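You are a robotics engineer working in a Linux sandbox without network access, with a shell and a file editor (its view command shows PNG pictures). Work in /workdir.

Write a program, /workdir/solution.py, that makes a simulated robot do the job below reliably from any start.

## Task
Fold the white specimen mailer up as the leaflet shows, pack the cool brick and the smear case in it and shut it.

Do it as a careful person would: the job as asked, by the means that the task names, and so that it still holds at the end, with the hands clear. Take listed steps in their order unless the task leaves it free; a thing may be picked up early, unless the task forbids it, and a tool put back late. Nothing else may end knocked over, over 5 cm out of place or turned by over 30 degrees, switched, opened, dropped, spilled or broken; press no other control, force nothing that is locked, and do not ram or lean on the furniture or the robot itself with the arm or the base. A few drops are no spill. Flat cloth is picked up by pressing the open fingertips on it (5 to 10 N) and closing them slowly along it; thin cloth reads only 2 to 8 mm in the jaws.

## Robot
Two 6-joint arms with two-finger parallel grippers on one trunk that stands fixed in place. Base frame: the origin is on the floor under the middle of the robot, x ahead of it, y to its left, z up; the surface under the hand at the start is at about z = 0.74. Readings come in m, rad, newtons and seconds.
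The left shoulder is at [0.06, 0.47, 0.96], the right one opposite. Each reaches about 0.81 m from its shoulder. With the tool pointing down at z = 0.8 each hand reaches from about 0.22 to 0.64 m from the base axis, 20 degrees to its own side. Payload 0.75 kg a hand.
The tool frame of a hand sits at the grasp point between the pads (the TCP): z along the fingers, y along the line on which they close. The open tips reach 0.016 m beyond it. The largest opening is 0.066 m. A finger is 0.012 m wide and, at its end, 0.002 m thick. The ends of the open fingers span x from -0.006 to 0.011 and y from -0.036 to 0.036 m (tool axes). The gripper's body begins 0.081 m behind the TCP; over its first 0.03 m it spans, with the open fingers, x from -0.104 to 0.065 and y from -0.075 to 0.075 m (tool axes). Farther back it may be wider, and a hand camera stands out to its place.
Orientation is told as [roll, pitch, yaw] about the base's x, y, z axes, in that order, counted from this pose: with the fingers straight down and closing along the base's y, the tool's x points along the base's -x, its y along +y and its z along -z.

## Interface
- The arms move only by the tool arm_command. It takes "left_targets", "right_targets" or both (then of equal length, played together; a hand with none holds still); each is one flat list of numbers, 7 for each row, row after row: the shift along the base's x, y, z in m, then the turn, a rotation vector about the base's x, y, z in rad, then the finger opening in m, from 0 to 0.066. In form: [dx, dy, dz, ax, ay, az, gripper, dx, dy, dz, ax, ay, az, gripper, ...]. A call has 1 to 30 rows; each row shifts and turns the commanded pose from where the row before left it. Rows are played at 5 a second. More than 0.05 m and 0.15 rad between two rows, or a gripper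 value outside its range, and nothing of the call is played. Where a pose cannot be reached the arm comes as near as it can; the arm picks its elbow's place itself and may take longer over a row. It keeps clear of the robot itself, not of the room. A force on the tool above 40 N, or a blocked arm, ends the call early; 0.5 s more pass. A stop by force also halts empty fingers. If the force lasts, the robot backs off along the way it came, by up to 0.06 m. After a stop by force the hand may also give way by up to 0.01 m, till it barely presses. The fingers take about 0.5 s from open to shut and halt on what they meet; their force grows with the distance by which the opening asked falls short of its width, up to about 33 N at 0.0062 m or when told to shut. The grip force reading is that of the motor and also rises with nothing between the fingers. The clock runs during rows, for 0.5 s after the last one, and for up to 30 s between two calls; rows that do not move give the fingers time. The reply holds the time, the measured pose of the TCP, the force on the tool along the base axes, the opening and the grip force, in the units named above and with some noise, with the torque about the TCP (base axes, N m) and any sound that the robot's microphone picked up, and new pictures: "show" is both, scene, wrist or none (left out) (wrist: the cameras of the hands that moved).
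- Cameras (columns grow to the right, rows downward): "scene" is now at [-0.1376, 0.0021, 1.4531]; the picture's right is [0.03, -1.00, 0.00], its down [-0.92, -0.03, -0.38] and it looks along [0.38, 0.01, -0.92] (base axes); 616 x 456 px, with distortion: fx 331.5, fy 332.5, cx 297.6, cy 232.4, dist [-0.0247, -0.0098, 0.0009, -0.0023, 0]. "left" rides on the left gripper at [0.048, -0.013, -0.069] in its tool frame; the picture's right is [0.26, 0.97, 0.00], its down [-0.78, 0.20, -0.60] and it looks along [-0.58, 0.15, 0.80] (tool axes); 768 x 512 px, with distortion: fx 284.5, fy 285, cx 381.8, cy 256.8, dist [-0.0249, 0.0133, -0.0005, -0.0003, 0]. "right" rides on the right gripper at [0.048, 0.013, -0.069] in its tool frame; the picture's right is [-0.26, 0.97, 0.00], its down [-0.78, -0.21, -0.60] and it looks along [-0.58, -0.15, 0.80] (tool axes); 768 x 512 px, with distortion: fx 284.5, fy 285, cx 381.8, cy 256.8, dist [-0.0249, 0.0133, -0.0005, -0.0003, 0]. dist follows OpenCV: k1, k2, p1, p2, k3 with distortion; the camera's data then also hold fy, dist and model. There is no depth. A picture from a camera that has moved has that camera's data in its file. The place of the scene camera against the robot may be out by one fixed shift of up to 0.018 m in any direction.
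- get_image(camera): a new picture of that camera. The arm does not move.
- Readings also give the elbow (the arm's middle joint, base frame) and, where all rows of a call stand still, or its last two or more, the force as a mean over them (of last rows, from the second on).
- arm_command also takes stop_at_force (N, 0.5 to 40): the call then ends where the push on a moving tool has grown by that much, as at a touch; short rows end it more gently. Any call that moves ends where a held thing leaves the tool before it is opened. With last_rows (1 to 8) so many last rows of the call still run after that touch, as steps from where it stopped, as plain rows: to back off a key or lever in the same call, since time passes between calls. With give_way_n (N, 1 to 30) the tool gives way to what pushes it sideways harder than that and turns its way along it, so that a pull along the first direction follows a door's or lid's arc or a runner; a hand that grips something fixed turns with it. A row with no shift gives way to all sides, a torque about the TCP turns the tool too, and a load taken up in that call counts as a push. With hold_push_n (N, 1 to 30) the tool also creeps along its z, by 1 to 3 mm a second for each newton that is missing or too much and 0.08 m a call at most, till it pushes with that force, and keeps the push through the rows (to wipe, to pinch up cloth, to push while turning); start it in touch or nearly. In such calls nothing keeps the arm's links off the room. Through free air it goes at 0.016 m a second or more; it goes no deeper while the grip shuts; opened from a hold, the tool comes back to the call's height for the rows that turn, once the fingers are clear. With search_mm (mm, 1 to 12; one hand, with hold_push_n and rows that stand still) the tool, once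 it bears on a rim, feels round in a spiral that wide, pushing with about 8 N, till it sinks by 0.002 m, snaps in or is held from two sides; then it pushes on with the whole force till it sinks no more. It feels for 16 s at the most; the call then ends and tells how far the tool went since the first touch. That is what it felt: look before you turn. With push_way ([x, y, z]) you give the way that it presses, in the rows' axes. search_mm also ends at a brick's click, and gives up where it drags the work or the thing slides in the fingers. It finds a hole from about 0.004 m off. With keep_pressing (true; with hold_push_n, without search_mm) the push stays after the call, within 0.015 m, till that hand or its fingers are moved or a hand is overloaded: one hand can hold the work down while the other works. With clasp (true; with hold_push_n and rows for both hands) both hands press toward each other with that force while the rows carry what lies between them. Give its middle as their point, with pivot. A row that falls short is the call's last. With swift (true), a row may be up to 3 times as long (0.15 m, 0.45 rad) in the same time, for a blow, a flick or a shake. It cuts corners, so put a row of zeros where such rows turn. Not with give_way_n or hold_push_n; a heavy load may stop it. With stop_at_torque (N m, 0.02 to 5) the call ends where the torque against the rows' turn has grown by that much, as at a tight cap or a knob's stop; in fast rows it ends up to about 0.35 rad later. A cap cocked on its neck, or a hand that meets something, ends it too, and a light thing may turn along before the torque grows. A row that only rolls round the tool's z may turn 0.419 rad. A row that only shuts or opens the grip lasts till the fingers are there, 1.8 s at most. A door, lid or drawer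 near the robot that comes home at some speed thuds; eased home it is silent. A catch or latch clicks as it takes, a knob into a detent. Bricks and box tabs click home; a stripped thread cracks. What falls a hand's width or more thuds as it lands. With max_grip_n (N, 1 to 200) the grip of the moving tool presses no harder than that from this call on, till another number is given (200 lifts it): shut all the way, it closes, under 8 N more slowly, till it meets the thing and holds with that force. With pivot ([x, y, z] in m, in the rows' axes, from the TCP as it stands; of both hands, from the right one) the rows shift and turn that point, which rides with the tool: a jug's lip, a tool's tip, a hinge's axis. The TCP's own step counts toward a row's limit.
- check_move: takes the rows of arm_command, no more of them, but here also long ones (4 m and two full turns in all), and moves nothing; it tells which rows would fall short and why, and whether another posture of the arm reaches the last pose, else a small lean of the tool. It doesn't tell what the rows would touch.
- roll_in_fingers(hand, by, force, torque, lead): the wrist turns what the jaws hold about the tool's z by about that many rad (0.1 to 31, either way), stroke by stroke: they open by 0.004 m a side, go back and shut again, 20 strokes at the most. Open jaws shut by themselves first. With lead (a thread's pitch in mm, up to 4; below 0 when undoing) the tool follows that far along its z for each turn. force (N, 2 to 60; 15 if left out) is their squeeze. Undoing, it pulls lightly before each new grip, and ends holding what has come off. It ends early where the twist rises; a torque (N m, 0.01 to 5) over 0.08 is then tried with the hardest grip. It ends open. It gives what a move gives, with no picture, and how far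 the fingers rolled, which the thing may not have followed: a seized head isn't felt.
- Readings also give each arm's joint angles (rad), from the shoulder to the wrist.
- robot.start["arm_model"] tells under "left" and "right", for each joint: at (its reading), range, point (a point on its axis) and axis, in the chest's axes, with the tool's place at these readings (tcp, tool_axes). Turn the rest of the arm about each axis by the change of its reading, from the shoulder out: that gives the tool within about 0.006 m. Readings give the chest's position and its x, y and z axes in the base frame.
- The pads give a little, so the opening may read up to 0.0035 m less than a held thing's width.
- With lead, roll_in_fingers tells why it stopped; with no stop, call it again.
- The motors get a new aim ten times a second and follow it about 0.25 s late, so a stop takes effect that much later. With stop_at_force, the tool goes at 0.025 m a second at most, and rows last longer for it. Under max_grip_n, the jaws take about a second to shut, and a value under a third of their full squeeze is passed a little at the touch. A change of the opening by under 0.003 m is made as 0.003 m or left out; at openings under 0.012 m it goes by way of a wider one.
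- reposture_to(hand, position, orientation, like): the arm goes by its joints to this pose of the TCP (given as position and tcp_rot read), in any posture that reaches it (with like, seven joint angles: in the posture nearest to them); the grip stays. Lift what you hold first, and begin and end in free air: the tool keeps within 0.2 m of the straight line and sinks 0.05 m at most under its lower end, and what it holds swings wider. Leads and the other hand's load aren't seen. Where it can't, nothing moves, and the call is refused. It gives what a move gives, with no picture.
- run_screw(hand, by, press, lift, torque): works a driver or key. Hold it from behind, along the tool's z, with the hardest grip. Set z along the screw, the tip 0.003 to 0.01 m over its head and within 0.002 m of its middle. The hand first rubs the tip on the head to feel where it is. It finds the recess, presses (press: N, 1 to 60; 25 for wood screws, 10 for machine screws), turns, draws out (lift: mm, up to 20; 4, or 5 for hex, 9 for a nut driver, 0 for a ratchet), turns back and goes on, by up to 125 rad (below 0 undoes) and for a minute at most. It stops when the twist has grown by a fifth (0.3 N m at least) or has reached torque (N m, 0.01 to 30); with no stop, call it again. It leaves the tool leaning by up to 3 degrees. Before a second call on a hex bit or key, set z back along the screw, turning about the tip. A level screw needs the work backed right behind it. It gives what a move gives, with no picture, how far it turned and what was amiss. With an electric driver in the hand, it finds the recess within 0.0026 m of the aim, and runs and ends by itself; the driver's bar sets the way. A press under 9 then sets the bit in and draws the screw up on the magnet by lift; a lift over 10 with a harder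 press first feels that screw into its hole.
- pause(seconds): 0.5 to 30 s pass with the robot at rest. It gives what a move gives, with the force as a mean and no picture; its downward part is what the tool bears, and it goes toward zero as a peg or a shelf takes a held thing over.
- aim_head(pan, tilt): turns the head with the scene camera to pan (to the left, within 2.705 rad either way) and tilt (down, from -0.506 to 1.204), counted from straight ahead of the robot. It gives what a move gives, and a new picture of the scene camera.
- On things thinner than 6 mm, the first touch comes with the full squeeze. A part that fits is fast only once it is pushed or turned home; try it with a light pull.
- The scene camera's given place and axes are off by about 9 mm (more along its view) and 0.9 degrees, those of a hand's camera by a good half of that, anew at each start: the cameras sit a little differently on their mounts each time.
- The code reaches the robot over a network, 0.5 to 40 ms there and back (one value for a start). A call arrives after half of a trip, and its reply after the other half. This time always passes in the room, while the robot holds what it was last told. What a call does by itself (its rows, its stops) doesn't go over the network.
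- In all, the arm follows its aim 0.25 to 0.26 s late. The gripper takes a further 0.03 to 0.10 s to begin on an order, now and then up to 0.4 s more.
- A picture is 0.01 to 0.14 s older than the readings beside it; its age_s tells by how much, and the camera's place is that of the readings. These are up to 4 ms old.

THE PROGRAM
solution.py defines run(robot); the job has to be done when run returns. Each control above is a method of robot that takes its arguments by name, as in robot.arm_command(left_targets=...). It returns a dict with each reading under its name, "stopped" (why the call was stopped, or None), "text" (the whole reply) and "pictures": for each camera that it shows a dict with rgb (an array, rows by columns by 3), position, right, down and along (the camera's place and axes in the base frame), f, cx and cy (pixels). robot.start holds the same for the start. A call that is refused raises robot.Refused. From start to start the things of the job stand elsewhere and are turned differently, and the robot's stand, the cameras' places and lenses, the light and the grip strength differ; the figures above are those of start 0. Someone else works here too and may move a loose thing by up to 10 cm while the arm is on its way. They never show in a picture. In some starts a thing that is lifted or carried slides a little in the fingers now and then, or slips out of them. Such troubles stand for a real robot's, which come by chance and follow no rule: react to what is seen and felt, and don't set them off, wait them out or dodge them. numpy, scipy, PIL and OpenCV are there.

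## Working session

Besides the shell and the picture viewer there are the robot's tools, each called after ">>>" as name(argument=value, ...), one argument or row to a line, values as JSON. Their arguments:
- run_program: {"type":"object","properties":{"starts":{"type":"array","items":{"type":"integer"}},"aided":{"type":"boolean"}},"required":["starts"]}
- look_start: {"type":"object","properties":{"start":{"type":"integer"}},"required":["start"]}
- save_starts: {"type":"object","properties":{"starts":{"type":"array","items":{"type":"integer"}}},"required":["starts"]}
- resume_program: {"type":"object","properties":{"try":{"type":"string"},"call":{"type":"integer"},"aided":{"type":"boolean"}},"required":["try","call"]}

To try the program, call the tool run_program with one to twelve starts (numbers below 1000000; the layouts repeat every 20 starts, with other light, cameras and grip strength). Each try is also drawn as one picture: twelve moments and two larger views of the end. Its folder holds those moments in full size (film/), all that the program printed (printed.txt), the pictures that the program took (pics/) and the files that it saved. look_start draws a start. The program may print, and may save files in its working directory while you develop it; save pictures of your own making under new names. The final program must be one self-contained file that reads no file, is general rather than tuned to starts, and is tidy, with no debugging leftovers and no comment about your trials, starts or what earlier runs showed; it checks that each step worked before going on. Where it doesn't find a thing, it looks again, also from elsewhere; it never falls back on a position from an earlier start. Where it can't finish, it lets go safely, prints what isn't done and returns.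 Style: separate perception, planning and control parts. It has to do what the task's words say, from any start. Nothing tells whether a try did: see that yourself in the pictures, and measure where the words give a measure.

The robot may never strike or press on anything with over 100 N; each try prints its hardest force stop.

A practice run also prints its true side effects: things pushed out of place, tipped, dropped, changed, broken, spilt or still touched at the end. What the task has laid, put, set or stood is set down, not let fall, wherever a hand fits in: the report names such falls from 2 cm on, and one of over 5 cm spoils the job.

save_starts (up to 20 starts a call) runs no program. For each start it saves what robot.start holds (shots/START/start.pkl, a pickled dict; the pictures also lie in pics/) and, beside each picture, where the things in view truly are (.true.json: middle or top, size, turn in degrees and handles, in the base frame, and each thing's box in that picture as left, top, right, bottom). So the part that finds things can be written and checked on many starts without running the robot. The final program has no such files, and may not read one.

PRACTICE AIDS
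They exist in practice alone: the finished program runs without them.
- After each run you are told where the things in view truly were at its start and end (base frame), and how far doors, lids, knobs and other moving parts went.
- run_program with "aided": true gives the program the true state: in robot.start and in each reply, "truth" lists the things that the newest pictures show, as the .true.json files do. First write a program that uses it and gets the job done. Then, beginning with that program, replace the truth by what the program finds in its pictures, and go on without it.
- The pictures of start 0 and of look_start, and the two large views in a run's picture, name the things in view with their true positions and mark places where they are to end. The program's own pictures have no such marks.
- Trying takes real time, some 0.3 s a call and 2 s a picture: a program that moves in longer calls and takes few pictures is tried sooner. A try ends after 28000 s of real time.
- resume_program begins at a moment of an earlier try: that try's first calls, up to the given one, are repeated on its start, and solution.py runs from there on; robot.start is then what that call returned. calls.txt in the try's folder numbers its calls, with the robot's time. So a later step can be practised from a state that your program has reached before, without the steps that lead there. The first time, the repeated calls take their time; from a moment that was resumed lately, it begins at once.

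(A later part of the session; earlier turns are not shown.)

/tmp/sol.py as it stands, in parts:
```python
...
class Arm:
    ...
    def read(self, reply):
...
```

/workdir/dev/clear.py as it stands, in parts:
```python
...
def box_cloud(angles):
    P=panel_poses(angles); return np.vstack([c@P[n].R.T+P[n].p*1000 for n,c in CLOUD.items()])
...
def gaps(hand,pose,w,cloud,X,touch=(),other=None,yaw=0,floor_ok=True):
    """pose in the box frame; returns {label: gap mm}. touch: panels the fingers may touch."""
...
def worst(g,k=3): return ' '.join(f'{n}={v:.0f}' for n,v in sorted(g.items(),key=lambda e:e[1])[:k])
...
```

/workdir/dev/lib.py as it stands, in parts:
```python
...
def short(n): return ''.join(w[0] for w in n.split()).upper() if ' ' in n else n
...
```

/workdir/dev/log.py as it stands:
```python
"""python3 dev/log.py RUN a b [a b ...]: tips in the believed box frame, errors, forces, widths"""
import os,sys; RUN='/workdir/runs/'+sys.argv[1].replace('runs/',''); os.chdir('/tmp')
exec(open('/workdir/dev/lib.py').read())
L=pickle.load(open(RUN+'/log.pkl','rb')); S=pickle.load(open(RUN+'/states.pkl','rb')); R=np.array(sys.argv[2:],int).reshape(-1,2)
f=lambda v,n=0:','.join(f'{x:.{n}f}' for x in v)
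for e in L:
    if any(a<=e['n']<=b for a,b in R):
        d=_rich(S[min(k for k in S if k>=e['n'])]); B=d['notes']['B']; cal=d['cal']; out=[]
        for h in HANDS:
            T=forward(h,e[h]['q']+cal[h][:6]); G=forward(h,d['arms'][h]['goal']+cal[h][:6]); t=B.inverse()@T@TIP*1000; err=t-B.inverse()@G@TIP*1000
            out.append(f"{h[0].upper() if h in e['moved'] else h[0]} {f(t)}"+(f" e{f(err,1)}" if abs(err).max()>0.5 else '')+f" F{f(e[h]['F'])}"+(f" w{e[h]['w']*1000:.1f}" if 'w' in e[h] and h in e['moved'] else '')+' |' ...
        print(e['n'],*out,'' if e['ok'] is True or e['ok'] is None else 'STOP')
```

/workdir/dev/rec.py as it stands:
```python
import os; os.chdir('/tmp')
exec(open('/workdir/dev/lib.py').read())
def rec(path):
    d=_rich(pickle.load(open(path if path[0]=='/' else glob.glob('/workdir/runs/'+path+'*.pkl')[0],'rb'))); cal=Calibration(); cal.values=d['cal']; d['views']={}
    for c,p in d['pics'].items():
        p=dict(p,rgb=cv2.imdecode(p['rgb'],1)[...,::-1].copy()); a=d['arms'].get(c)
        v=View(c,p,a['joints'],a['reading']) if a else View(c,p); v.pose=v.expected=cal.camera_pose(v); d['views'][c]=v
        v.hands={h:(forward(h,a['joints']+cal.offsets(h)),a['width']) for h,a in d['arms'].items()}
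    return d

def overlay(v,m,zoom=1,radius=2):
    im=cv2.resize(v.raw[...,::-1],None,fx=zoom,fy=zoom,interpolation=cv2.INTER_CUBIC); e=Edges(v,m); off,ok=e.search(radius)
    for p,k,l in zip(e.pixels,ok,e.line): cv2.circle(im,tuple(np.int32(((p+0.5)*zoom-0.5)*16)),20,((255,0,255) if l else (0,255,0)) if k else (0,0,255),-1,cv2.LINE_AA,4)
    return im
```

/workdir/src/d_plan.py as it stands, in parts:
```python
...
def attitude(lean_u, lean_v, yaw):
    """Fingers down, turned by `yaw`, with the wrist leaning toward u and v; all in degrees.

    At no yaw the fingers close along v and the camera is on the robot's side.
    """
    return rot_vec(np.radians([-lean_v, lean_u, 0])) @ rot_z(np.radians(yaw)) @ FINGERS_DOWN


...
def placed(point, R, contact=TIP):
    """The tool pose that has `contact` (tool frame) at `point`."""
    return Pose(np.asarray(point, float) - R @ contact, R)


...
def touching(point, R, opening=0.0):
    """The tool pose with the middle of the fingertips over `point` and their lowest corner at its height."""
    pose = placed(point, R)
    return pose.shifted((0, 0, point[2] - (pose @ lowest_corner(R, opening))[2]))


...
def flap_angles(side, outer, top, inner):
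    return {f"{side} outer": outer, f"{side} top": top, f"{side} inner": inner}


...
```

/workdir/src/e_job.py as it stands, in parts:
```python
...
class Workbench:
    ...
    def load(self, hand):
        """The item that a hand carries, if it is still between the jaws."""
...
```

View /workdir/runs/079_start16/film.png

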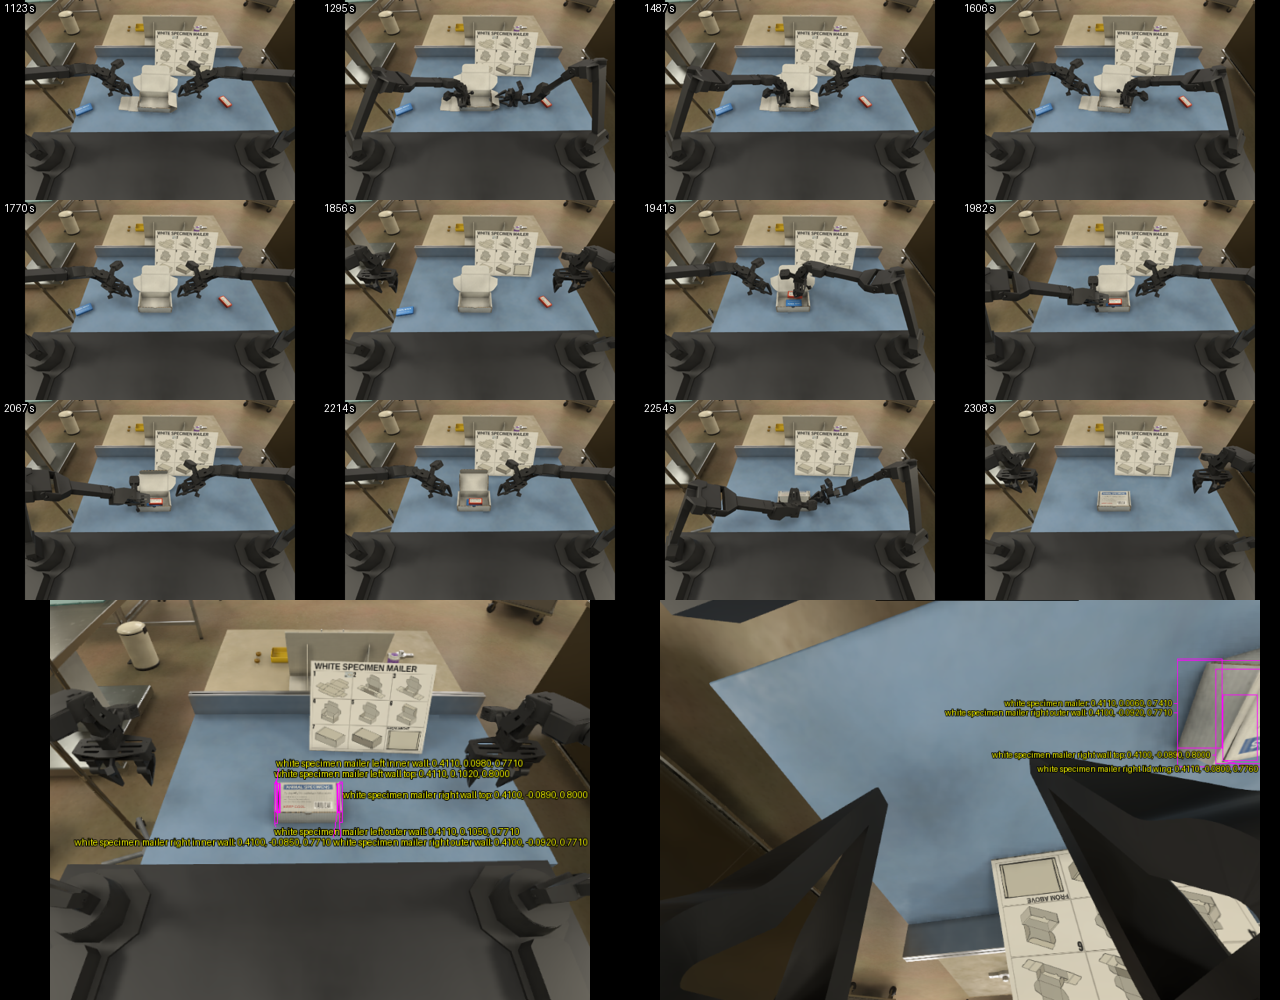

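```bash
cd /workdir && cat > /tmp/q.py <<'EOF'
import pickle,glob,sys
for f in sorted(glob.glob('/workdir/runs/071_start*/m_*.pkl')+glob.glob('/workdir/runs/079_start*/m_*.pkl')):
    d=pickle.load(open(f,'rb')); A=d['A']
    cs=[c for c in d['creases'] if 'outer' in c]
    if cs:
        s=cs[0].split()[0]; print(f[14:],s,[A.get(f'{s} {k}') for k in ('outer','top','inner')])
EOF
python3 /tmp/q.py; python3 dev/log.py 079_start16 736 743 766 773 750 754 781 785; cat dev/vt.py; cat dev/clear.py | head -70 | cut -c1-220
```

```text
071_start16/m_407.pkl right [0.2, 13.2, 4.0]
071_start16/m_425.pkl right [50.0, 17.2, 6.2]
071_start16/m_447.pkl right [51.8, 40.2, 65.4]
071_start16/m_478.pkl right [51.0, 16.7, 67.9]
071_start16/m_508.pkl right [49.7, 17.2, 67.9]
071_start16/m_538.pkl right [51.2, 15.2, 67.9]
071_start16/m_580.pkl right [47.6, 18.4, 67.9]
071_start3/m_398.pkl right [0.4, 15.3, 2.8]
071_start3/m_416.pkl right [49.9, 18.6, 4.7]
071_start3/m_438.pkl right [89.6, 79.2, 100.0]
071_start3/m_456.pkl left [-0.0, 9.3, 9.1]
071_start3/m_474.pkl left [49.8, 13.3, 11.5]
071_start3/m_496.pkl left [89.6, 80.1, 99.1]
079_start16/m_471.pkl right [52.0, 40.2, 69.9]
079_start16/m_495.pkl right [52.0, 40.1, 71.2]
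079_start16/m_531.pkl right [52.0, 40.7, 71.3]
079_start16/m_555.pkl right [52.0, 40.7, 71.3]
079_start16/m_570.pkl right [51.8, 40.6, 71.1]
079_start16/m_606.pkl right [51.9, 42.1, 71.1]
079_start16/m_630.pkl right [89.7, 76.7, 102.4]
079_start16/m_649.pkl left [4.4, 4.4, 0.5]
079_start16/m_667.pkl left [50.2, 17.2, 1.4]
079_start16/m_702.pkl left [89.6, 81.2, 98.0]
079_start16/m_716.pkl left [89.5, 91.3, 88.0]
736 L -62,426,90 F-0,-1,-5 w51.3 | r -97,-402,246 e-0.8,-1.0,0.1 F3,1,0 | 
737 l -62,426,90 F0,0,-4 | R -64,-141,177 F-2,-2,0 w66.0 | 
740 L -9,0,94 F-5,6,-2 w51.3 | r -64,-140,177 e0.1,0.9,-0.4 F-2,-1,1 | 
742 L -63,140,175 F3,-3,-2 w51.3 | r -60,-142,177 F-2,-2,1 | 
751 L 0,0,27 F-3,5,0 w51.3 | r -60,-142,177 F-1,-1,1 | 
752 L -1,1,14 F1,-1,-0 w51.3 | r -60,-142,177 F-3,-2,1 | 
753 L 1,-1,12 e1.8,-1.3,2.7 F-1,2,5 w51.3 | r -60,-142,177 F-2,-2,1 | 
754 L -1,-0,13 e0.3,-0.5,0.6 F5,-6,-3 w51.3 | r -60,-142,177 F-2,-2,1 | 
766 l -64,139,176 F3,-3,-1 | R 45,-449,5 e-0.5,1.3,-1.7 F0,0,1 w39.4 | 
767 l -64,139,176 F4,-3,-1 | R 46,-448,91 F0,0,-3 w39.4 | 
770 l -64,139,176 F3,-3,-0 | R -11,-1,152 e-0.5,0.9,39.5 F-4,-5,-0 w39.4 | 
771 l -64,139,176 F4,-2,-0 | R -11,-2,112 F1,1,1 w39.4 | 
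773 l -52,130,176 F3,-2,-1 | R -64,-140,173 F4,3,-1 w39.4 | 
782 l -53,129,176 F3,-3,-0 | R -1,-13,43 F-2,-4,0 w39.4 | 
783 l -53,129,176 F3,-2,-1 | R -2,-17,32 F0,1,2 w39.4 | 
784 l -53,129,176 F3,-2,-1 | R 1,-13,28 e2.6,1.9,3.1 F-3,-3,7 w39.4 | 
785 l -53,129,176 F3,-2,-0 | R -0,-16,29 e1.2,-0.3,0.7 F-0,-0,-1 w39.4 | 
"""python3 dev/vt.py 'glob' [draw]: test the tracker on recorded measurements"""
import sys,time
exec(open('/workdir/dev/rec.py').read())
rows=[]
for f in sorted(glob.glob('/workdir/runs/'+sys.argv[1]+'*.pkl')):
    d=rec(f); V=[d['views'][c] for c in ('scene','left','right') if c in d['views']]; t=time.time()
    C=[c for c in d['creases'] if not c.endswith('top')]; m0=Mailer(d['prior']['pose'],d['prior']['angles'])
    m,cert=track_mailer(V,shape_guesses(m0,d.get('before') or {**m0.angles,'lid':-30,'tuck':63}),C)
    print(f[14:-4],((m.pose.p-d['B'].p)[:2]*1000).round(1),np.degrees(yaw_of(m.pose)-yaw_of(d['B'])).round(1),*[f"{short(c)}={m.angles[c]:.0f}"+(f"({m.angles[c]-d['A'][c]:+.1f})" if c in d['A'] else '') for c in C],'|',round(cert,2),*[round(Edges(v,m).share_found(),2) for v in V],f'{time.time()-t:.1f}s') if d['B'] else print(f[14:-4],(m.pose.p*1000).round(),*[f"{short(c)}={m.angles[c]:.0f}" for c in C],round(cert,2))
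    if len(sys.argv)>2 and len(V)==3: rows.append(np.hstack([overlay(V[0],m,3)[3*125:3*125+512,3*200:3*400]]+[overlay(v,m)[::-1,::-1] for v in V[1:]]))
if rows: cv2.imwrite('/tmp/a.png',cv2.resize(np.vstack(rows[:4]),None,fx=0.8,fy=0.8,interpolation=cv2.INTER_AREA))
"""Offline clearance checks (mm)."""
from scipy.spatial import ConvexHull
from functools import lru_cache
def _box(x,y,z): return np.array([(a,b,c) for a in x for b in y for c in z],float)
def _part(P):
    h=ConvexHull(P); eq=np.unique(h.equations.round(6),axis=0)
    E={tuple(sorted((s[i],s[(i+1)%3]))) for s in h.simplices for i in range(3)}
    pts=np.vstack([P[a]+np.linspace(0,1,int(np.linalg.norm(P[a]-P[b])/12)+2)[:,None]*(P[b]-P[a]) for a,b in E])
    return eq,P[h.vertices],np.unique(pts.round(1),axis=0)
@lru_cache(None)
def hand_parts(hand,w):
    h=w/2; parts={}
    for s,n in ((1,'f+'),(-1,'f-')):
        P=np.vstack([_box((-2,9),(h,h+2),(16.5,)),_box((-17,17),(h,h+20),(-20,)),_box((-24,25),(h,h+30),(-40,)),_box((-25,25),(h,h+40),(-81,))])*(1,s,1)
        parts[n]=_part(P)
    parts['body']=_part(_box((-35,22),(-75,75),(-81,-120)))
    parts['lump']=_part(np.vstack([_box((-120,-57),(-21,21),(-87,-135)),_box((-30,),(-21,21),(-100,-135))]))
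    c=-13*SIDE[hand]
    parts['cam']=_part(np.vstack([_box((36,65),(c-16,c+16),(-62,-110)),_box((20,),(c-16,c+16),(-81,-110))]))
    parts['wrist']=_part(_box((-38,38),(-38,38),(-120,-235)))
    return parts
def _cloud(panel):
    o=panel.outline*1000; lo,hi=o.min(0),o.max(0)
    g=np.stack(np.meshgrid(np.arange(lo[0]+3,hi[0],9),np.arange(lo[1]+3,hi[1],9)),-1).reshape(-1,2); g=g[inside_polygon(o,g)]
    rim=np.vstack([a+np.linspace(0,1,int(np.linalg.norm(b-a)/4)+2)[:,None]*(b-a) for a,b in zip(o,np.roll(o,-1,0))])
    P=np.vstack([g,rim]); return np.c_[P,np.full(len(P),1.4)]
CLOUD={n:_cloud(p) for n,p in PANELS.items()}
_names=np.concatenate([[n]*len(c) for n,c in CLOUD.items()])
def box_cloud(angles):
    P=panel_poses(angles); return np.vstack([c@P[n].R.T+P[n].p*1000 for n,c in CLOUD.items()])
def _mm(pose): return Pose(pose.p*1000,pose.R)
def gaps(hand,pose,w,cloud,X,touch=(),other=None,yaw=0,floor_ok=True):
    """pose in the box frame; returns {label: gap mm}. touch: panels the fingers may touch."""
    T=_mm(pose); L=T.inverse()@cloud; out={}
    near=np.linalg.norm(L-(0,0,-90),axis=1)<200; L=L[near]; N=_names[near]
    B=table_pose(X*1000,0,np.radians(yaw),740)
    for n,(eq,V,S) in hand_parts(hand,round(w)).items():
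        d=(L@eq[:,:3].T+eq[:,3]).max(1)-1.4
        if n[0]=='f': d=np.where(np.isin(N,touch),99,d)
        if len(d): k=d.argmin(); out[f'{n}/{short(N[k])}']=d[k]
        W=B@(T@S)
        if not(n[0]=='f' and floor_ok): out[f'{n}/table']=W[:,2].min()-740
        out[f'{n}/platform']=np.maximum(W[:,0]-186,W[:,2]-833).min()-15
        if other:
            O=_mm(other[1]).inverse()@T; Q=O@S
            out[f'{n}/hand']=min((Q@e[:,:3].T+e[:,3]).max(1).min() for e,_,_ in hand_parts(OTHER[hand],round(other[2])).values())-10
    q=inverse(hand,table_pose(X,0,np.radians(yaw))@pose)
    if q is None: out['reach']=-50
    else:
        wr=(table_pose(X,0,np.radians(yaw))@pose)@np.array([0,0,-0.2])
        out['reach']=(0.585-np.linalg.norm(wr-shoulder(hand)))*1000+10; out['joints']=(joint_margin(q)-0.15)*100+10; out['sing']=(q[4]-0.25)*100+10
    return out
def worst(g,k=3): return ' '.join(f'{n}={v:.0f}' for n,v in sorted(g.items(),key=lambda e:e[1])[:k])
def draw(items,angles,name='/tmp/a.png',scale=1.3):
    """items: list of (hand,pose,w). Three views."""
    ims=[]; P=panel_poses(angles)
    for ax in (lambda p:(-p[:,1],-p[:,0]+60),lambda p:(p[:,0]-40,-p[:,2]+130),lambda p:(-p[:,1],-p[:,2]+130)):
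        im=np.full((int(440*scale),int(480*scale),3),255,np.uint8)
        def px(p): a,b=ax(p); return np.int32(np.c_[a+240,b+220]*scale)
        for n,pn in PANELS.items(): cv2.polylines(im,[px(1000*(P[n]@np.c_[pn.outline,np.full(len(pn.outline),CARD/2)]))],True,(0,0,0),1)
        for hand,pose,w in items:
            for n,(eq,V,S) in hand_parts(hand,round(w)).items(): cv2.polylines(im,[cv2.convexHull(px(_mm(pose)@V))],True,(200,0,0) if hand=='left' else (0,0,200),1)
        ims.append(im)
    cv2.imwrite(name,np.hstack(ims))
def along(knots,n=4):
    K=np.array(knots,float); return np.vstack([K[:1]]+[np.linspace(a,b,n+1)[1:] for a,b in zip(K,K[1:])])
```

```bash
cd /workdir && cat > /tmp/q.py <<'EOF'
import os; os.chdir('/tmp')
exec(open('/workdir/dev/lib.py').read())
import itertools
for f in ('071_start16/m_389','071_start16/m_425','071_start16/m_447','071_start3/m_416','071_start3/m_438'):
    A=pickle.load(open(f'/workdir/runs/{f}.pkl','rb'))['A']; print(f,{short(k):v for k,v in A.items() if k in('front','back') or 'right' in k and 'ear' in k})
hand='right'; s=SIDE[hand]; o=OTHER[hand]
A={'front':88,'back':90,'lid':-24,**{e:90 for e in EARS},**flap_angles(hand,90,80,100),**flap_angles(o,90,80,100)}
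cloud=box_cloud(A); res=[]
for u1,l1,h1 in ((-5,-18,30),(-15,-18,30),(-15,-28,30),(-22,-28,32),(-10,-36,30),(-14,-42,34)):
    P1=placed(mm(u1,s*95,h1),attitude(l1,0,0))
    g1=gaps(hand,P1,9,cloud,0.405,touch=[f'{hand} {k}' for k in ('outer','top','inner','front ear','back ear')]); print(u1,l1,h1,worst(g1))
    r=[]
    for u2,lu,lv,yaw in itertools.product((0,10,20,30),(-20,-10,0,10),(50,60,68),(-90,-60,-120,180,0)):
        P2=touching(mm(u2,s*97,62),attitude(lu,-s*lv,-s*yaw))
        g=gaps(o,P2,0,cloud,0.405,touch=[f'{hand} {k}' for k in ('outer','top','inner','front ear','back ear')],other=(hand,P1,9))
        r.append((min(g.values()),(u2,lu,lv,yaw),worst(g)))
    r.sort(reverse=True)
    for x in r[:4]: print('   ',x[1],x[2])
EOF
time python3 /tmp/q.py
```

```text
071_start16/m_389 {'RFE': 90.9, 'RBE': 93.7}
071_start16/m_425 {'RFE': 90.9, 'RBE': 93.6}
071_start16/m_447 {'RFE': 89.0, 'RBE': 89.5}
071_start3/m_416 {'RFE': 89.3, 'RBE': 91.5}
071_start3/m_438 {'RFE': 89.5, 'RBE': 89.5, 'front': 87.9}
-5 -18 30 lump/lid=14 f+/front=21 f-/front=21
    (30, 10, 68, 180) wrist/lid=-13 cam/lid=-11 body/back=-6
    (30, 0, 68, -120) lump/hand=-14 f-/hand=-12 body/lid=-11
    (20, 10, 60, -120) f-/hand=-14 body/lid=-14 lump/hand=-12
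    (30, 10, 60, 180) cam/lid=-15 wrist/lid=-8 joints=-6
-15 -18 30 f+/front=13 f-/front=13 lump/lid=21
    (30, 10, 68, 180) wrist/lid=-13 cam/lid=-11 body/back=-6
    (10, 10, 68, -120) f-/hand=-13 body/lid=-12 lump/hand=-9
    (10, 10, 60, 180) cam/lid=-14 body/hand=-11 f+/hand=-9
    (30, 0, 68, -120) lump/hand=-14 body/lid=-11 cam/back=-6
-15 -28 30 f+/front=4 f-/front=4 cam/front=31
    (30, 0, 60, -120) body/lid=-8 body/hand=-3 cam/lid=-2
    (20, 0, 68, -120) lump/hand=-9 f-/hand=-6 body/lid=-5
    (20, 0, 60, -120) lump/hand=-9 body/hand=-7 f-/hand=-5
    (0, 10, 60, 180) f+/hand=-9 f-/hand=-9 cam/lid=-6
-22 -28 32 f+/front=1 f-/front=2 cam/front=36
    (20, 0, 68, -120) body/lid=-5 lump/hand=-4 f-/hand=-0
    (20, 0, 60, -120) lump/hand=-5 body/lid=-3 body/hand=-3
    (0, 10, 60, 180) cam/lid=-6 lump/hand=-3 f+/hand=-2
    (10, 0, 68, 180) cam/lid=-8 body/hand=-5 f+/hand=-0
-10 -36 30 f+/front=0 f-/front=2 cam/front=25
    (20, 0, 68, -120) body/lid=-5 f-/hand=-3 cam/lid=1
    (20, 0, 60, -120) body/hand=-6 body/lid=-3 f-/hand=-3
    (30, -10, 68, -120) lump/hand=-8 f-/hand=-1 cam/back=-0
    (0, 10, 60, 180) f-/hand=-8 f+/hand=-6 cam/lid=-6
-14 -42 34 f+/front=-5 f-/front=2 cam/front=30
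    (30, -10, 68, -120) cam/back=-0 body/lid=2 joints=2
    (20, 0, 60, -120) body/lid=-3 lump/hand=-2 body/hand=-1
    (10, 0, 68, -120) f-/hand=-3 body/lid=1 body/hand=3
    (20, -10, 68, -120) lump/hand=-3 f-/hand=-3 joints=-2
real	0m6.652s
user	0m6.700s
sys	0m0.097s
```

```bash
cd /workdir && wc -l src/*.py && cp -r src snaps/s072 && cat src/g_job.py && cat solution.py && cat dev/lib.py
```

```text
   354 src/a_geometry.py
   259 src/b_perception.py
   284 src/b_track.py
   232 src/c_control.py
   227 src/d_plan.py
   292 src/e_job.py
   525 src/f_fold.py
   111 src/g_job.py
  2284 total


# ======================================================================================
# The job
# ======================================================================================

WALLS = ("front", "back", "lid")
EARS = tuple(f"{side} {wall} ear" for side in HANDS for wall in ("back", "front"))
FOLDING_HALF_WIDTH = 0.31


class Job(Folder):
    """The steps in the leaflet's order; each is attempted till the pictures show that it is done."""

    def note(self, *args):
        pass

    def achieve(self, aim, attempt, done, creases=(), tries=5):
        """`attempt` and `done` are told how many attempts have gone before."""
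        for number in range(tries):
            if done(number):
                return
            try:
                attempt(number)
            except Setback as setback:
                print(f"Setback while trying to {aim}: {setback}")
                self.withdraw()
            if creases:
                self.inspect(*creases)
        if not done(tries):
            raise Unfinished(aim)

    def bend(self, aim, attempt, least, creases):
        """Gets creases to their least angles; each new attempt bends further, and is let off with a little less."""
        self.achieve(aim, lambda number: attempt(3 * min(number, 2)),
                     lambda number: all(self.angles[crease] > angle - max(number - 1, 0) for crease, angle in least.items()),
                     {*least, *creases})

    def prepare(self):
        self.achieve("find the mailer", lambda _: self.survey(), lambda _: self.mailer is not None)
        for item in self.items:
            self.achieve(f"find the {item.name}", lambda _: self.find(item), lambda _: item.pose is not None)
        for item in self.items:
            self.achieve(f"set the {item.name} aside", lambda _: self.set_aside(item),
                         lambda _: item.pose is not None and np.abs(item.points()[:, 1]).min() > FOLDING_HALF_WIDTH, tries=8)

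    def walls(self):
        self.achieve("crease the back wall", lambda _: self.crease_back(), lambda _: self.angles["back"] > 28,
                     ("back", "lid"), tries=10)
        self.bend("crease the front wall", lambda _: self.crease_front(), {"front": 20}, WALLS)
        self.bend("fold the back wall up", self.fold_back, {"back": 82}, WALLS)
        self.bend("fold the front wall up", self.fold_front, {"front": 84}, WALLS + EARS)

    def ears(self):
        for hand in HANDS:
            self.bend(f"fold the {hand} ears in", lambda further: self.fold_ears(hand, further),
                      {f"{hand} back ear": 84, f"{hand} front ear": 84}, WALLS)
        self.bend("stand the walls upright", self.square_walls, {"front": 85, "back": 85}, WALLS)

    def side(self, hand):
        outer, inner = f"{hand} outer", f"{hand} inner"

        def end_is_raised(_):
            return (panel_poses(self.angles)[inner] @ (0, SIDE[hand] * INNER_END, 0))[2] > 7 * MM or self.angles[outer] > 25

        def latched(number):
            return self.is_rolled(hand) and number > (1 if self.rig.sounds.count("click") >= 2 else 5)

        self.achieve(f"lift the {hand} flap", lambda _: self.pry_flap(hand), end_is_raised, (outer, inner))
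        self.bend(f"raise the {hand} wall", lambda _: self.raise_flap(hand), {outer: 25}, [inner])
        self.achieve(f"latch the {hand} wall", lambda _: self.close_side(hand), latched, (*WALLS, outer, inner), tries=9)
        self.angles.update(flap_angles(hand, 90, 88, 92))

    def packing(self):
        for item in self.items:
            self.achieve(f"pack the {item.name}", lambda _: self.pack(item), lambda _: self.is_packed(item), WALLS, tries=8)

    def closing(self):
        self.bend("fold the tuck flap", self.fold_tuck, {"tuck": 52}, ["lid"])
        for hand in ("right", "left"):
            self.bend(f"fold the {hand} wing in", lambda further: self.fold_wing(hand, further), {f"{hand} wing": 86}, ["lid"])
        self.achieve("shut the lid", lambda _: self.shut_lid(), lambda _: self.angles["back"] + self.angles["lid"] > 174,
                     (*WALLS, "tuck"))

    def work(self):
        self.prepare()
        self.walls()
        self.ears()
        self.side("right")
        self.side("left")
        self.packing()
        self.closing()

    def clear_hands(self):
        """Puts down what is still carried and takes the hands away from the work."""
        self.withdraw()
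        for item in filter(None, map(self.load, HANDS)):
            with suppress(Setback):
                self.set_aside(item)
        with suppress(Setback):
            self.park()


def run(robot):
    job = Job(Rig(robot))
    try:
        job.work()
        print("The mailer is folded, packed and shut.")
    except Unfinished as aim:
        print(f"Not done: could not {aim}, nor what comes after it.")
    job.clear_hands()
exec(open('/workdir/dev/lib.py').read())
def roll(d):
    loud(d,'right','scene'); d.snaps=False; whole(d,lambda:d.side('right'),lambda:setattr(d,'watch','left'),lambda:d.side('left'),d.packing,d.closing)
def pry(d):
    loud(d,'right','scene'); d.snaps=False; whole(d,d.walls)
def run(robot):
    dispatch(robot,{('071_start16',447):roll,('071_start16',91):pry})
import glob,pickle,json
for _f in sorted(glob.glob('/workdir/src/[a-y]_*.py')): exec(compile(open(_f).read(),_f,'exec'))
np.set_printoptions(precision=2,suppress=True,linewidth=200)
def mkview(cam,r,pic=None):
    pic=pic or r['pictures'][cam]
    if cam=='scene': return View(cam,pic)
    tool=Pose(r[cam+'_position'],Rotation.from_euler('xyz',r[cam+'_tcp_rot']).as_matrix()@FINGERS_DOWN)
    qm=np.array(r[cam+'_joint angles'])[[0,1,3,4,5,6]]; q=inverse(cam,tool,qm)
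    if q is None or abs(q-qm).max()>0.01: q=qm
    return View(cam,pic,q,tool)
NAMES={'front wall':'front','back wall':'back','tuck flap':'tuck','lid':'lid'}
for _s in HANDS:
    for a,b in (('front ear','front ear'),('back ear','back ear'),('lid wing','wing'),('outer wall','outer'),('wall top','top'),('inner wall','inner')): NAMES[f'{_s} {a}']=f'{_s} {b}'
def truth(reply):
    ang={};other={}
    for t in reply.get('truth',[]):
        n=t['name'].replace('white specimen mailer','').strip()
        if 'now' in t: ang[NAMES[n]]=t['now']
        else: other[n or 'box']=t
    return ang,other
def short(n): return ''.join(w[0] for w in n.split()).upper() if ' ' in n else n
LAST={}
def tell(rig,tag=''):
    ang,o=truth(rig.reply); b=o.get('box',{})
    extra=[l for l in rig.reply['text'].split('\n') if not l.startswith(('time_s','left_','right_','chest','head')) and 'joints allow' not in l]
    print(f"#{rig.robot.n} {tag}",' '.join(f'{short(k)}={v:.1f}' for k,v in sorted(ang.items()) if abs(v-LAST.get(k,0))>0.7),f'n{len(ang)}',[round(x*1000) for x in b.get('centre',[])],b.get('yaw'),b.get('tilt') or ''); LAST.update({k:v for k,v in ang.items() if abs(v-LAST.get(k,0))>0.7})
class Counter:
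    def __init__(s,r,n=0): s._r=r; s.n=n; s.start=r.start; s.Refused=r.Refused
    def __getattr__(s,k):
        f=getattr(s._r,k)
        def g(**kw):
            s.n+=1; r=s.last=f(**kw)
            ex=[l for l in r.get('text','').split('\n') if l.strip() and not l.startswith(('time_s','left_','right_','chest','head')) and 'joints allow' not in l and 'picture' not in l and l!='taken' and 'stops so far' not in l]
            if ex: print(f' <{s.n}',*[re.sub(r'stopped in row (\d+) \((.).*held thing left.*',r'\2slip',l.replace('; the commanded pose is now the measured one','').replace('heard: ',''))[:150] for l in ex],end='>')
            return r
        return g
def save(rig,name,**kw):
    r=rig.robot; rig.robot=None; rep=rig.reply; rig.reply=None
    d=dict(arms={h:dict(vars(a),aim=(a.aim.p,a.aim.R),reading=None) for h,a in rig.arms.items()},cal=rig.calibration.values,n=r.n,kw={k:(('Pose',v.p,v.R) if isinstance(v,Pose) else v) for k,v in kw.items()})
    pickle.dump(d,open(name+'.pkl','wb')); rig.robot=r; rig.reply=rep; print('saved',name,'at call',r.n)
def load(robot,path):
    d=pickle.load(open(path,'rb')); rig=Rig(Counter(robot,d['n'])); rig.calibration.values=d['cal']
    for h,a in rig.arms.items():
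        v=d['arms'][h]; a.aim=Pose(*v['aim']); a.grip=v['grip']; a.sense=v['sense']
    return rig,{k:(Pose(*v[1:]) if isinstance(v,tuple) and v[0]=='Pose' else v) for k,v in d['kw'].items()}
def tip(rig,h,box,c=TIP): return (box.inverse()@rig.tool(h)@c)*1000
def M(*a): return np.array(a,float)*MM
def snap(rig,name,cams=('scene',)):
    ims=[]
    for c in cams:
        v=rig.look(c); im=v.raw[...,::-1]
        if c=='scene': im=cv2.resize(im[60:330,130:490],None,fx=512/270,fy=512/270,interpolation=cv2.INTER_CUBIC)
        else: im=im[::-1,::-1]
        ims.append(im)
    cv2.imwrite(f'v_{rig.robot.n:03d}_{name}.jpg',np.hstack(ims))
import copy
SNAP={}; NOTES={}
def _plain(v):
    if isinstance(v,Pose): return ('Pose',v.p.copy(),v.R.copy())
    if isinstance(v,dict): return {k:_plain(x) for k,x in v.items()}
    return copy.deepcopy(v)
def _rich(v):
    if isinstance(v,tuple) and len(v)==3 and isinstance(v[0],str) and v[0]=='Pose': return Pose(*v[1:])
    if isinstance(v,dict): return {k:_rich(x) for k,x in v.items()}
    return v
def _snap(rig):
    if not hasattr(rig.robot,'n'): return
    SNAP[rig.robot.n]=_plain(dict(arms={h:dict(aim=a.aim,grip=a.grip,sense=a.sense,goal=a.goal,turning_point=a.turning_point,push=a.push) for h,a in rig.arms.items()},cal=rig.calibration.values,notes={k:(v() if callable(v) else v) for k,v in NOTES.items()}))
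def _wrap(name):
    f=getattr(Rig,name)
    def g(self,*a,**k):
        _snap(self)
        try: return f(self,*a,**k)
        finally: _snap(self)
    setattr(Rig,name,g)
for _n in ('play','grip','look'): _wrap(_n)
import atexit; atexit.register(lambda: SNAP and pickle.dump(SNAP,open('states.pkl','wb')))
def resume(robot,run,call):
    S=pickle.load(open(f'/workdir/runs/{run}/states.pkl','rb')); SNAP.update({k:v for k,v in S.items() if k<=call})
    d=_rich(S[max(k for k in S if k<=call)]); rig=Rig(Counter(robot,call)); rig.calibration.values=d['cal']
    for h,a in rig.arms.items(): vars(a).update(d['arms'][h])
    NOTES.update(d['notes']); return rig
def true_box(rig):
    """Box pose from truth (yaw from panel centres where there are some)."""
    ang,o=truth(rig.reply); b=o['box']; c=np.array(b['centre']); yaw=np.radians(b['yaw']+90)
    return table_pose(c[0],c[1],yaw)
def ang(rig): return truth(rig.reply)[0]
def D(**k): return {n.replace('_',' '):v for n,v in k.items()}
def press(rig,h,pose,force,grip=None):
    g=None if grip is None else {h:grip}
    rig.follow({h:[pose.shifted((0,0,0.02))]},g,step=0.02,free=True)
    rig.follow({h:[pose.shifted((0,0,0.005))]},step=0.004,free=True)
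    rig.follow({h:[pose]},step=0.002,pushes={h:(0,0,-1)})
    at=Pose((*pose.p[:2],rig.tool(h).p[2]),pose.R)
    rig.follow({h:[pose]*2},pushes={h:[(0,0,-force/2),(0,0,-force)]})
    return at
def tipdown(pt,R,w=0): 
    c=lowest_corner(R,w); P=placed(pt,R,TIP); return P.shifted((0,0,pt[2]-(P@c)[2]))
def look_truth(rig): rig.look('scene')
LOG=[]
_send=Rig.send
def _logged(self,rows,options):
    ok=_send(self,rows,options)
    r=self.reply
    LOG.append(dict(n=getattr(self.robot,'n',0),moved=list(rows),opt=options,ok=ok,t=r['time_s'],**{h:dict(aim=(a.aim.p,a.aim.R),q=a.joints.copy(),F=np.array(r.get(h+'_mean force',r[h+'_contact_force'])),T=np.array(r[h+'_torque']),sense=a.sense.copy(),w=a.width) for h,a in self.arms.items()}))
    return ok
Rig.send=_logged
atexit.register(lambda: LOG and pickle.dump(LOG,open('log.pkl','wb')))
def TB(reply):
    """true box pose, refined from panel pivots"""
    a,o=truth(reply); b=o['box']; yaw=np.radians(b['yaw']+90); src=[(0,0)]; dst=[b['centre'][:2]]
    for t in reply['truth']:
        n=NAMES.get(t['name'].replace('white specimen mailer','').strip())
        if n and PANELS[n].parent=='base': src.append(PANELS[n].pivot[:2]); dst.append(t['pivot'][:2])
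    src=np.array(src,float); dst=np.array(dst)
    f=lambda x: np.r_[((src@rot_z(x[2])[:2,:2].T+x[:2]-dst)/0.0003).ravel(),(x[2]-yaw)/0.005]
    x=least_squares(f,[*b['centre'][:2],yaw]).x
    return table_pose(*x)
exec(open('/workdir/dev/clear.py').read())

class Dev(Job):
    """the job, with records and comparison against the truth"""
    talk=False; snaps=False; cams=('scene',); watch='right'
    def __init__(s,rig):
        super().__init__(rig)
        if NOTES.get('B') is not None: s.mailer=Mailer(NOTES.get('B'),NOTES.get('A')); s.last_seen=dict(s.angles)
        NOTES['B']=lambda:s.mailer and s.mailer.pose; NOTES['A']=lambda:s.mailer and s.mailer.angles
        for it in s.items:
            it.pose=NOTES.get(it.name); NOTES[it.name]=lambda it=it:it.pose
        s.seen={}; look=rig.look
        def looking(c):
            v=look(c); s.seen[c]=rig.robot.last; return v
        rig.look=looking
    B=property(lambda s:s.mailer.pose)
    def record(s,kind,prior,**extra):
        rig=s.rig; pics={}; A={}; O={}; B=None
        for c,r in s.seen.items():
            p=dict(r['pictures'][c]); a,o=truth(r); A.update(a); O.update(o)
            p['rgb']=cv2.imencode('.jpg',np.asarray(p['rgb'])[...,::-1],[cv2.IMWRITE_JPEG_QUALITY,97,cv2.IMWRITE_JPEG_SAMPLING_FACTOR,cv2.IMWRITE_JPEG_SAMPLING_FACTOR_444])[1]; pics[c]=p
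            if c=='scene' and 'box' in o: B=TB(r)
        _snap(rig)
        pickle.dump(_plain(dict(pics=pics,A=A,O=O,B=B,prior=prior and dict(pose=prior.pose,angles=prior.angles),cal=rig.calibration.values,arms={h:dict(joints=a.joints,reading=a.reading,width=a.width) for h,a in rig.arms.items()},**extra)),open(f'{kind}_{rig.robot.n:03d}.pkl','wb'))
        return B,A,O
    def measure(s,*creases):
        s.seen={}; prior=s.mailer; before=s.last_seen
        try: super().measure(*creases)
        finally: B,A,O=s.record('m',prior,creases=creases,before=before)
        print(f' #{s.rig.robot.n}',*(s.B.p[:2]*1000).round().astype(int),f'{np.degrees(yaw_of(s.B)):.0f}°',*[f'{short(c)}={s.angles[c]:.0f}'+(f'(true {A[c]:.0f})' if abs(A.get(c,s.angles[c])-s.angles[c])>3.5 and 'inner' not in c else '') for c in sorted(creases,key=CREASES.index)],*([f'c{s.certainty:.2f}'] if s.certainty<0.85 else []),end=';')
    def look_at(s,item,camera):
        s.seen={}; guess=item.pose
        try: super().look_at(item,camera)
        finally: s.record('i',s.mailer,item=item.name,guess=guess)
        g=item.pose.gap(guess); print(f' #{s.rig.robot.n} {g[0]*1000:.0f}mm {np.degrees(g[1]):.0f}°',end=';')
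    def achieve(s,aim,attempt,*a,**k):
        def told(number):
            _snap(s.rig); print(f"\n@{s.rig.robot.n} {aim.replace('the ','')}{' AGAIN' if number else ''}:",end=''); attempt(number)
        return super().achieve(aim,told,*a,**k)
    def st(s,t,h=None,c=TIP): tell(s.rig,f"{t} "+(f"{tip(s.rig,h,s.B,c).round(1)} F{s.rig.arms[h].force.round(0)} w{s.rig.arms[h].width*1000:.1f}" if h else ''))
    def note(s,*a):
        if a[0]=='strains': print(f' {len(a[1])} strains max {a[1].max()}',end=''); return
        if a[0]=='landed': print(' z',*a[1].values(),end=','); return
        if not s.talk: return
        if s.snaps: snap(s.rig,str(a[0]).replace(' ','')[:12],s.cams)
        else:
            for c in s.cams: s.rig.look(c)
        print(); s.st(' '.join(map(str,a)),s.watch)
def whole(d,*steps):
    try:
        for step in steps or (d.work,): step()
        print('\nDONE')
    except Unfinished as e: print('\nUNFINISHED',e)
    d.clear_hands()
def dispatch(robot,table):
    """picks the (run, call) whose time matches the resumed moment"""
    def when(run,call):
        for l in open(f'/workdir/runs/{run}/calls.txt'):
            w=l.split()
            if w and w[0]==str(call): return float(w[1])
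        return 1e9
    t=robot.start['time_s']
    if t<1: return whole(Dev(Rig(Counter(robot))))
    key=min(table,key=lambda k:abs(when(*k)-t)); print('resumed',key)
    table[key](Dev(resume(robot,*key)))
def loud(d,watch,*cams):
    d.talk=True; d.snaps=True; d.watch=watch; d.cams=cams or ('scene',)
```

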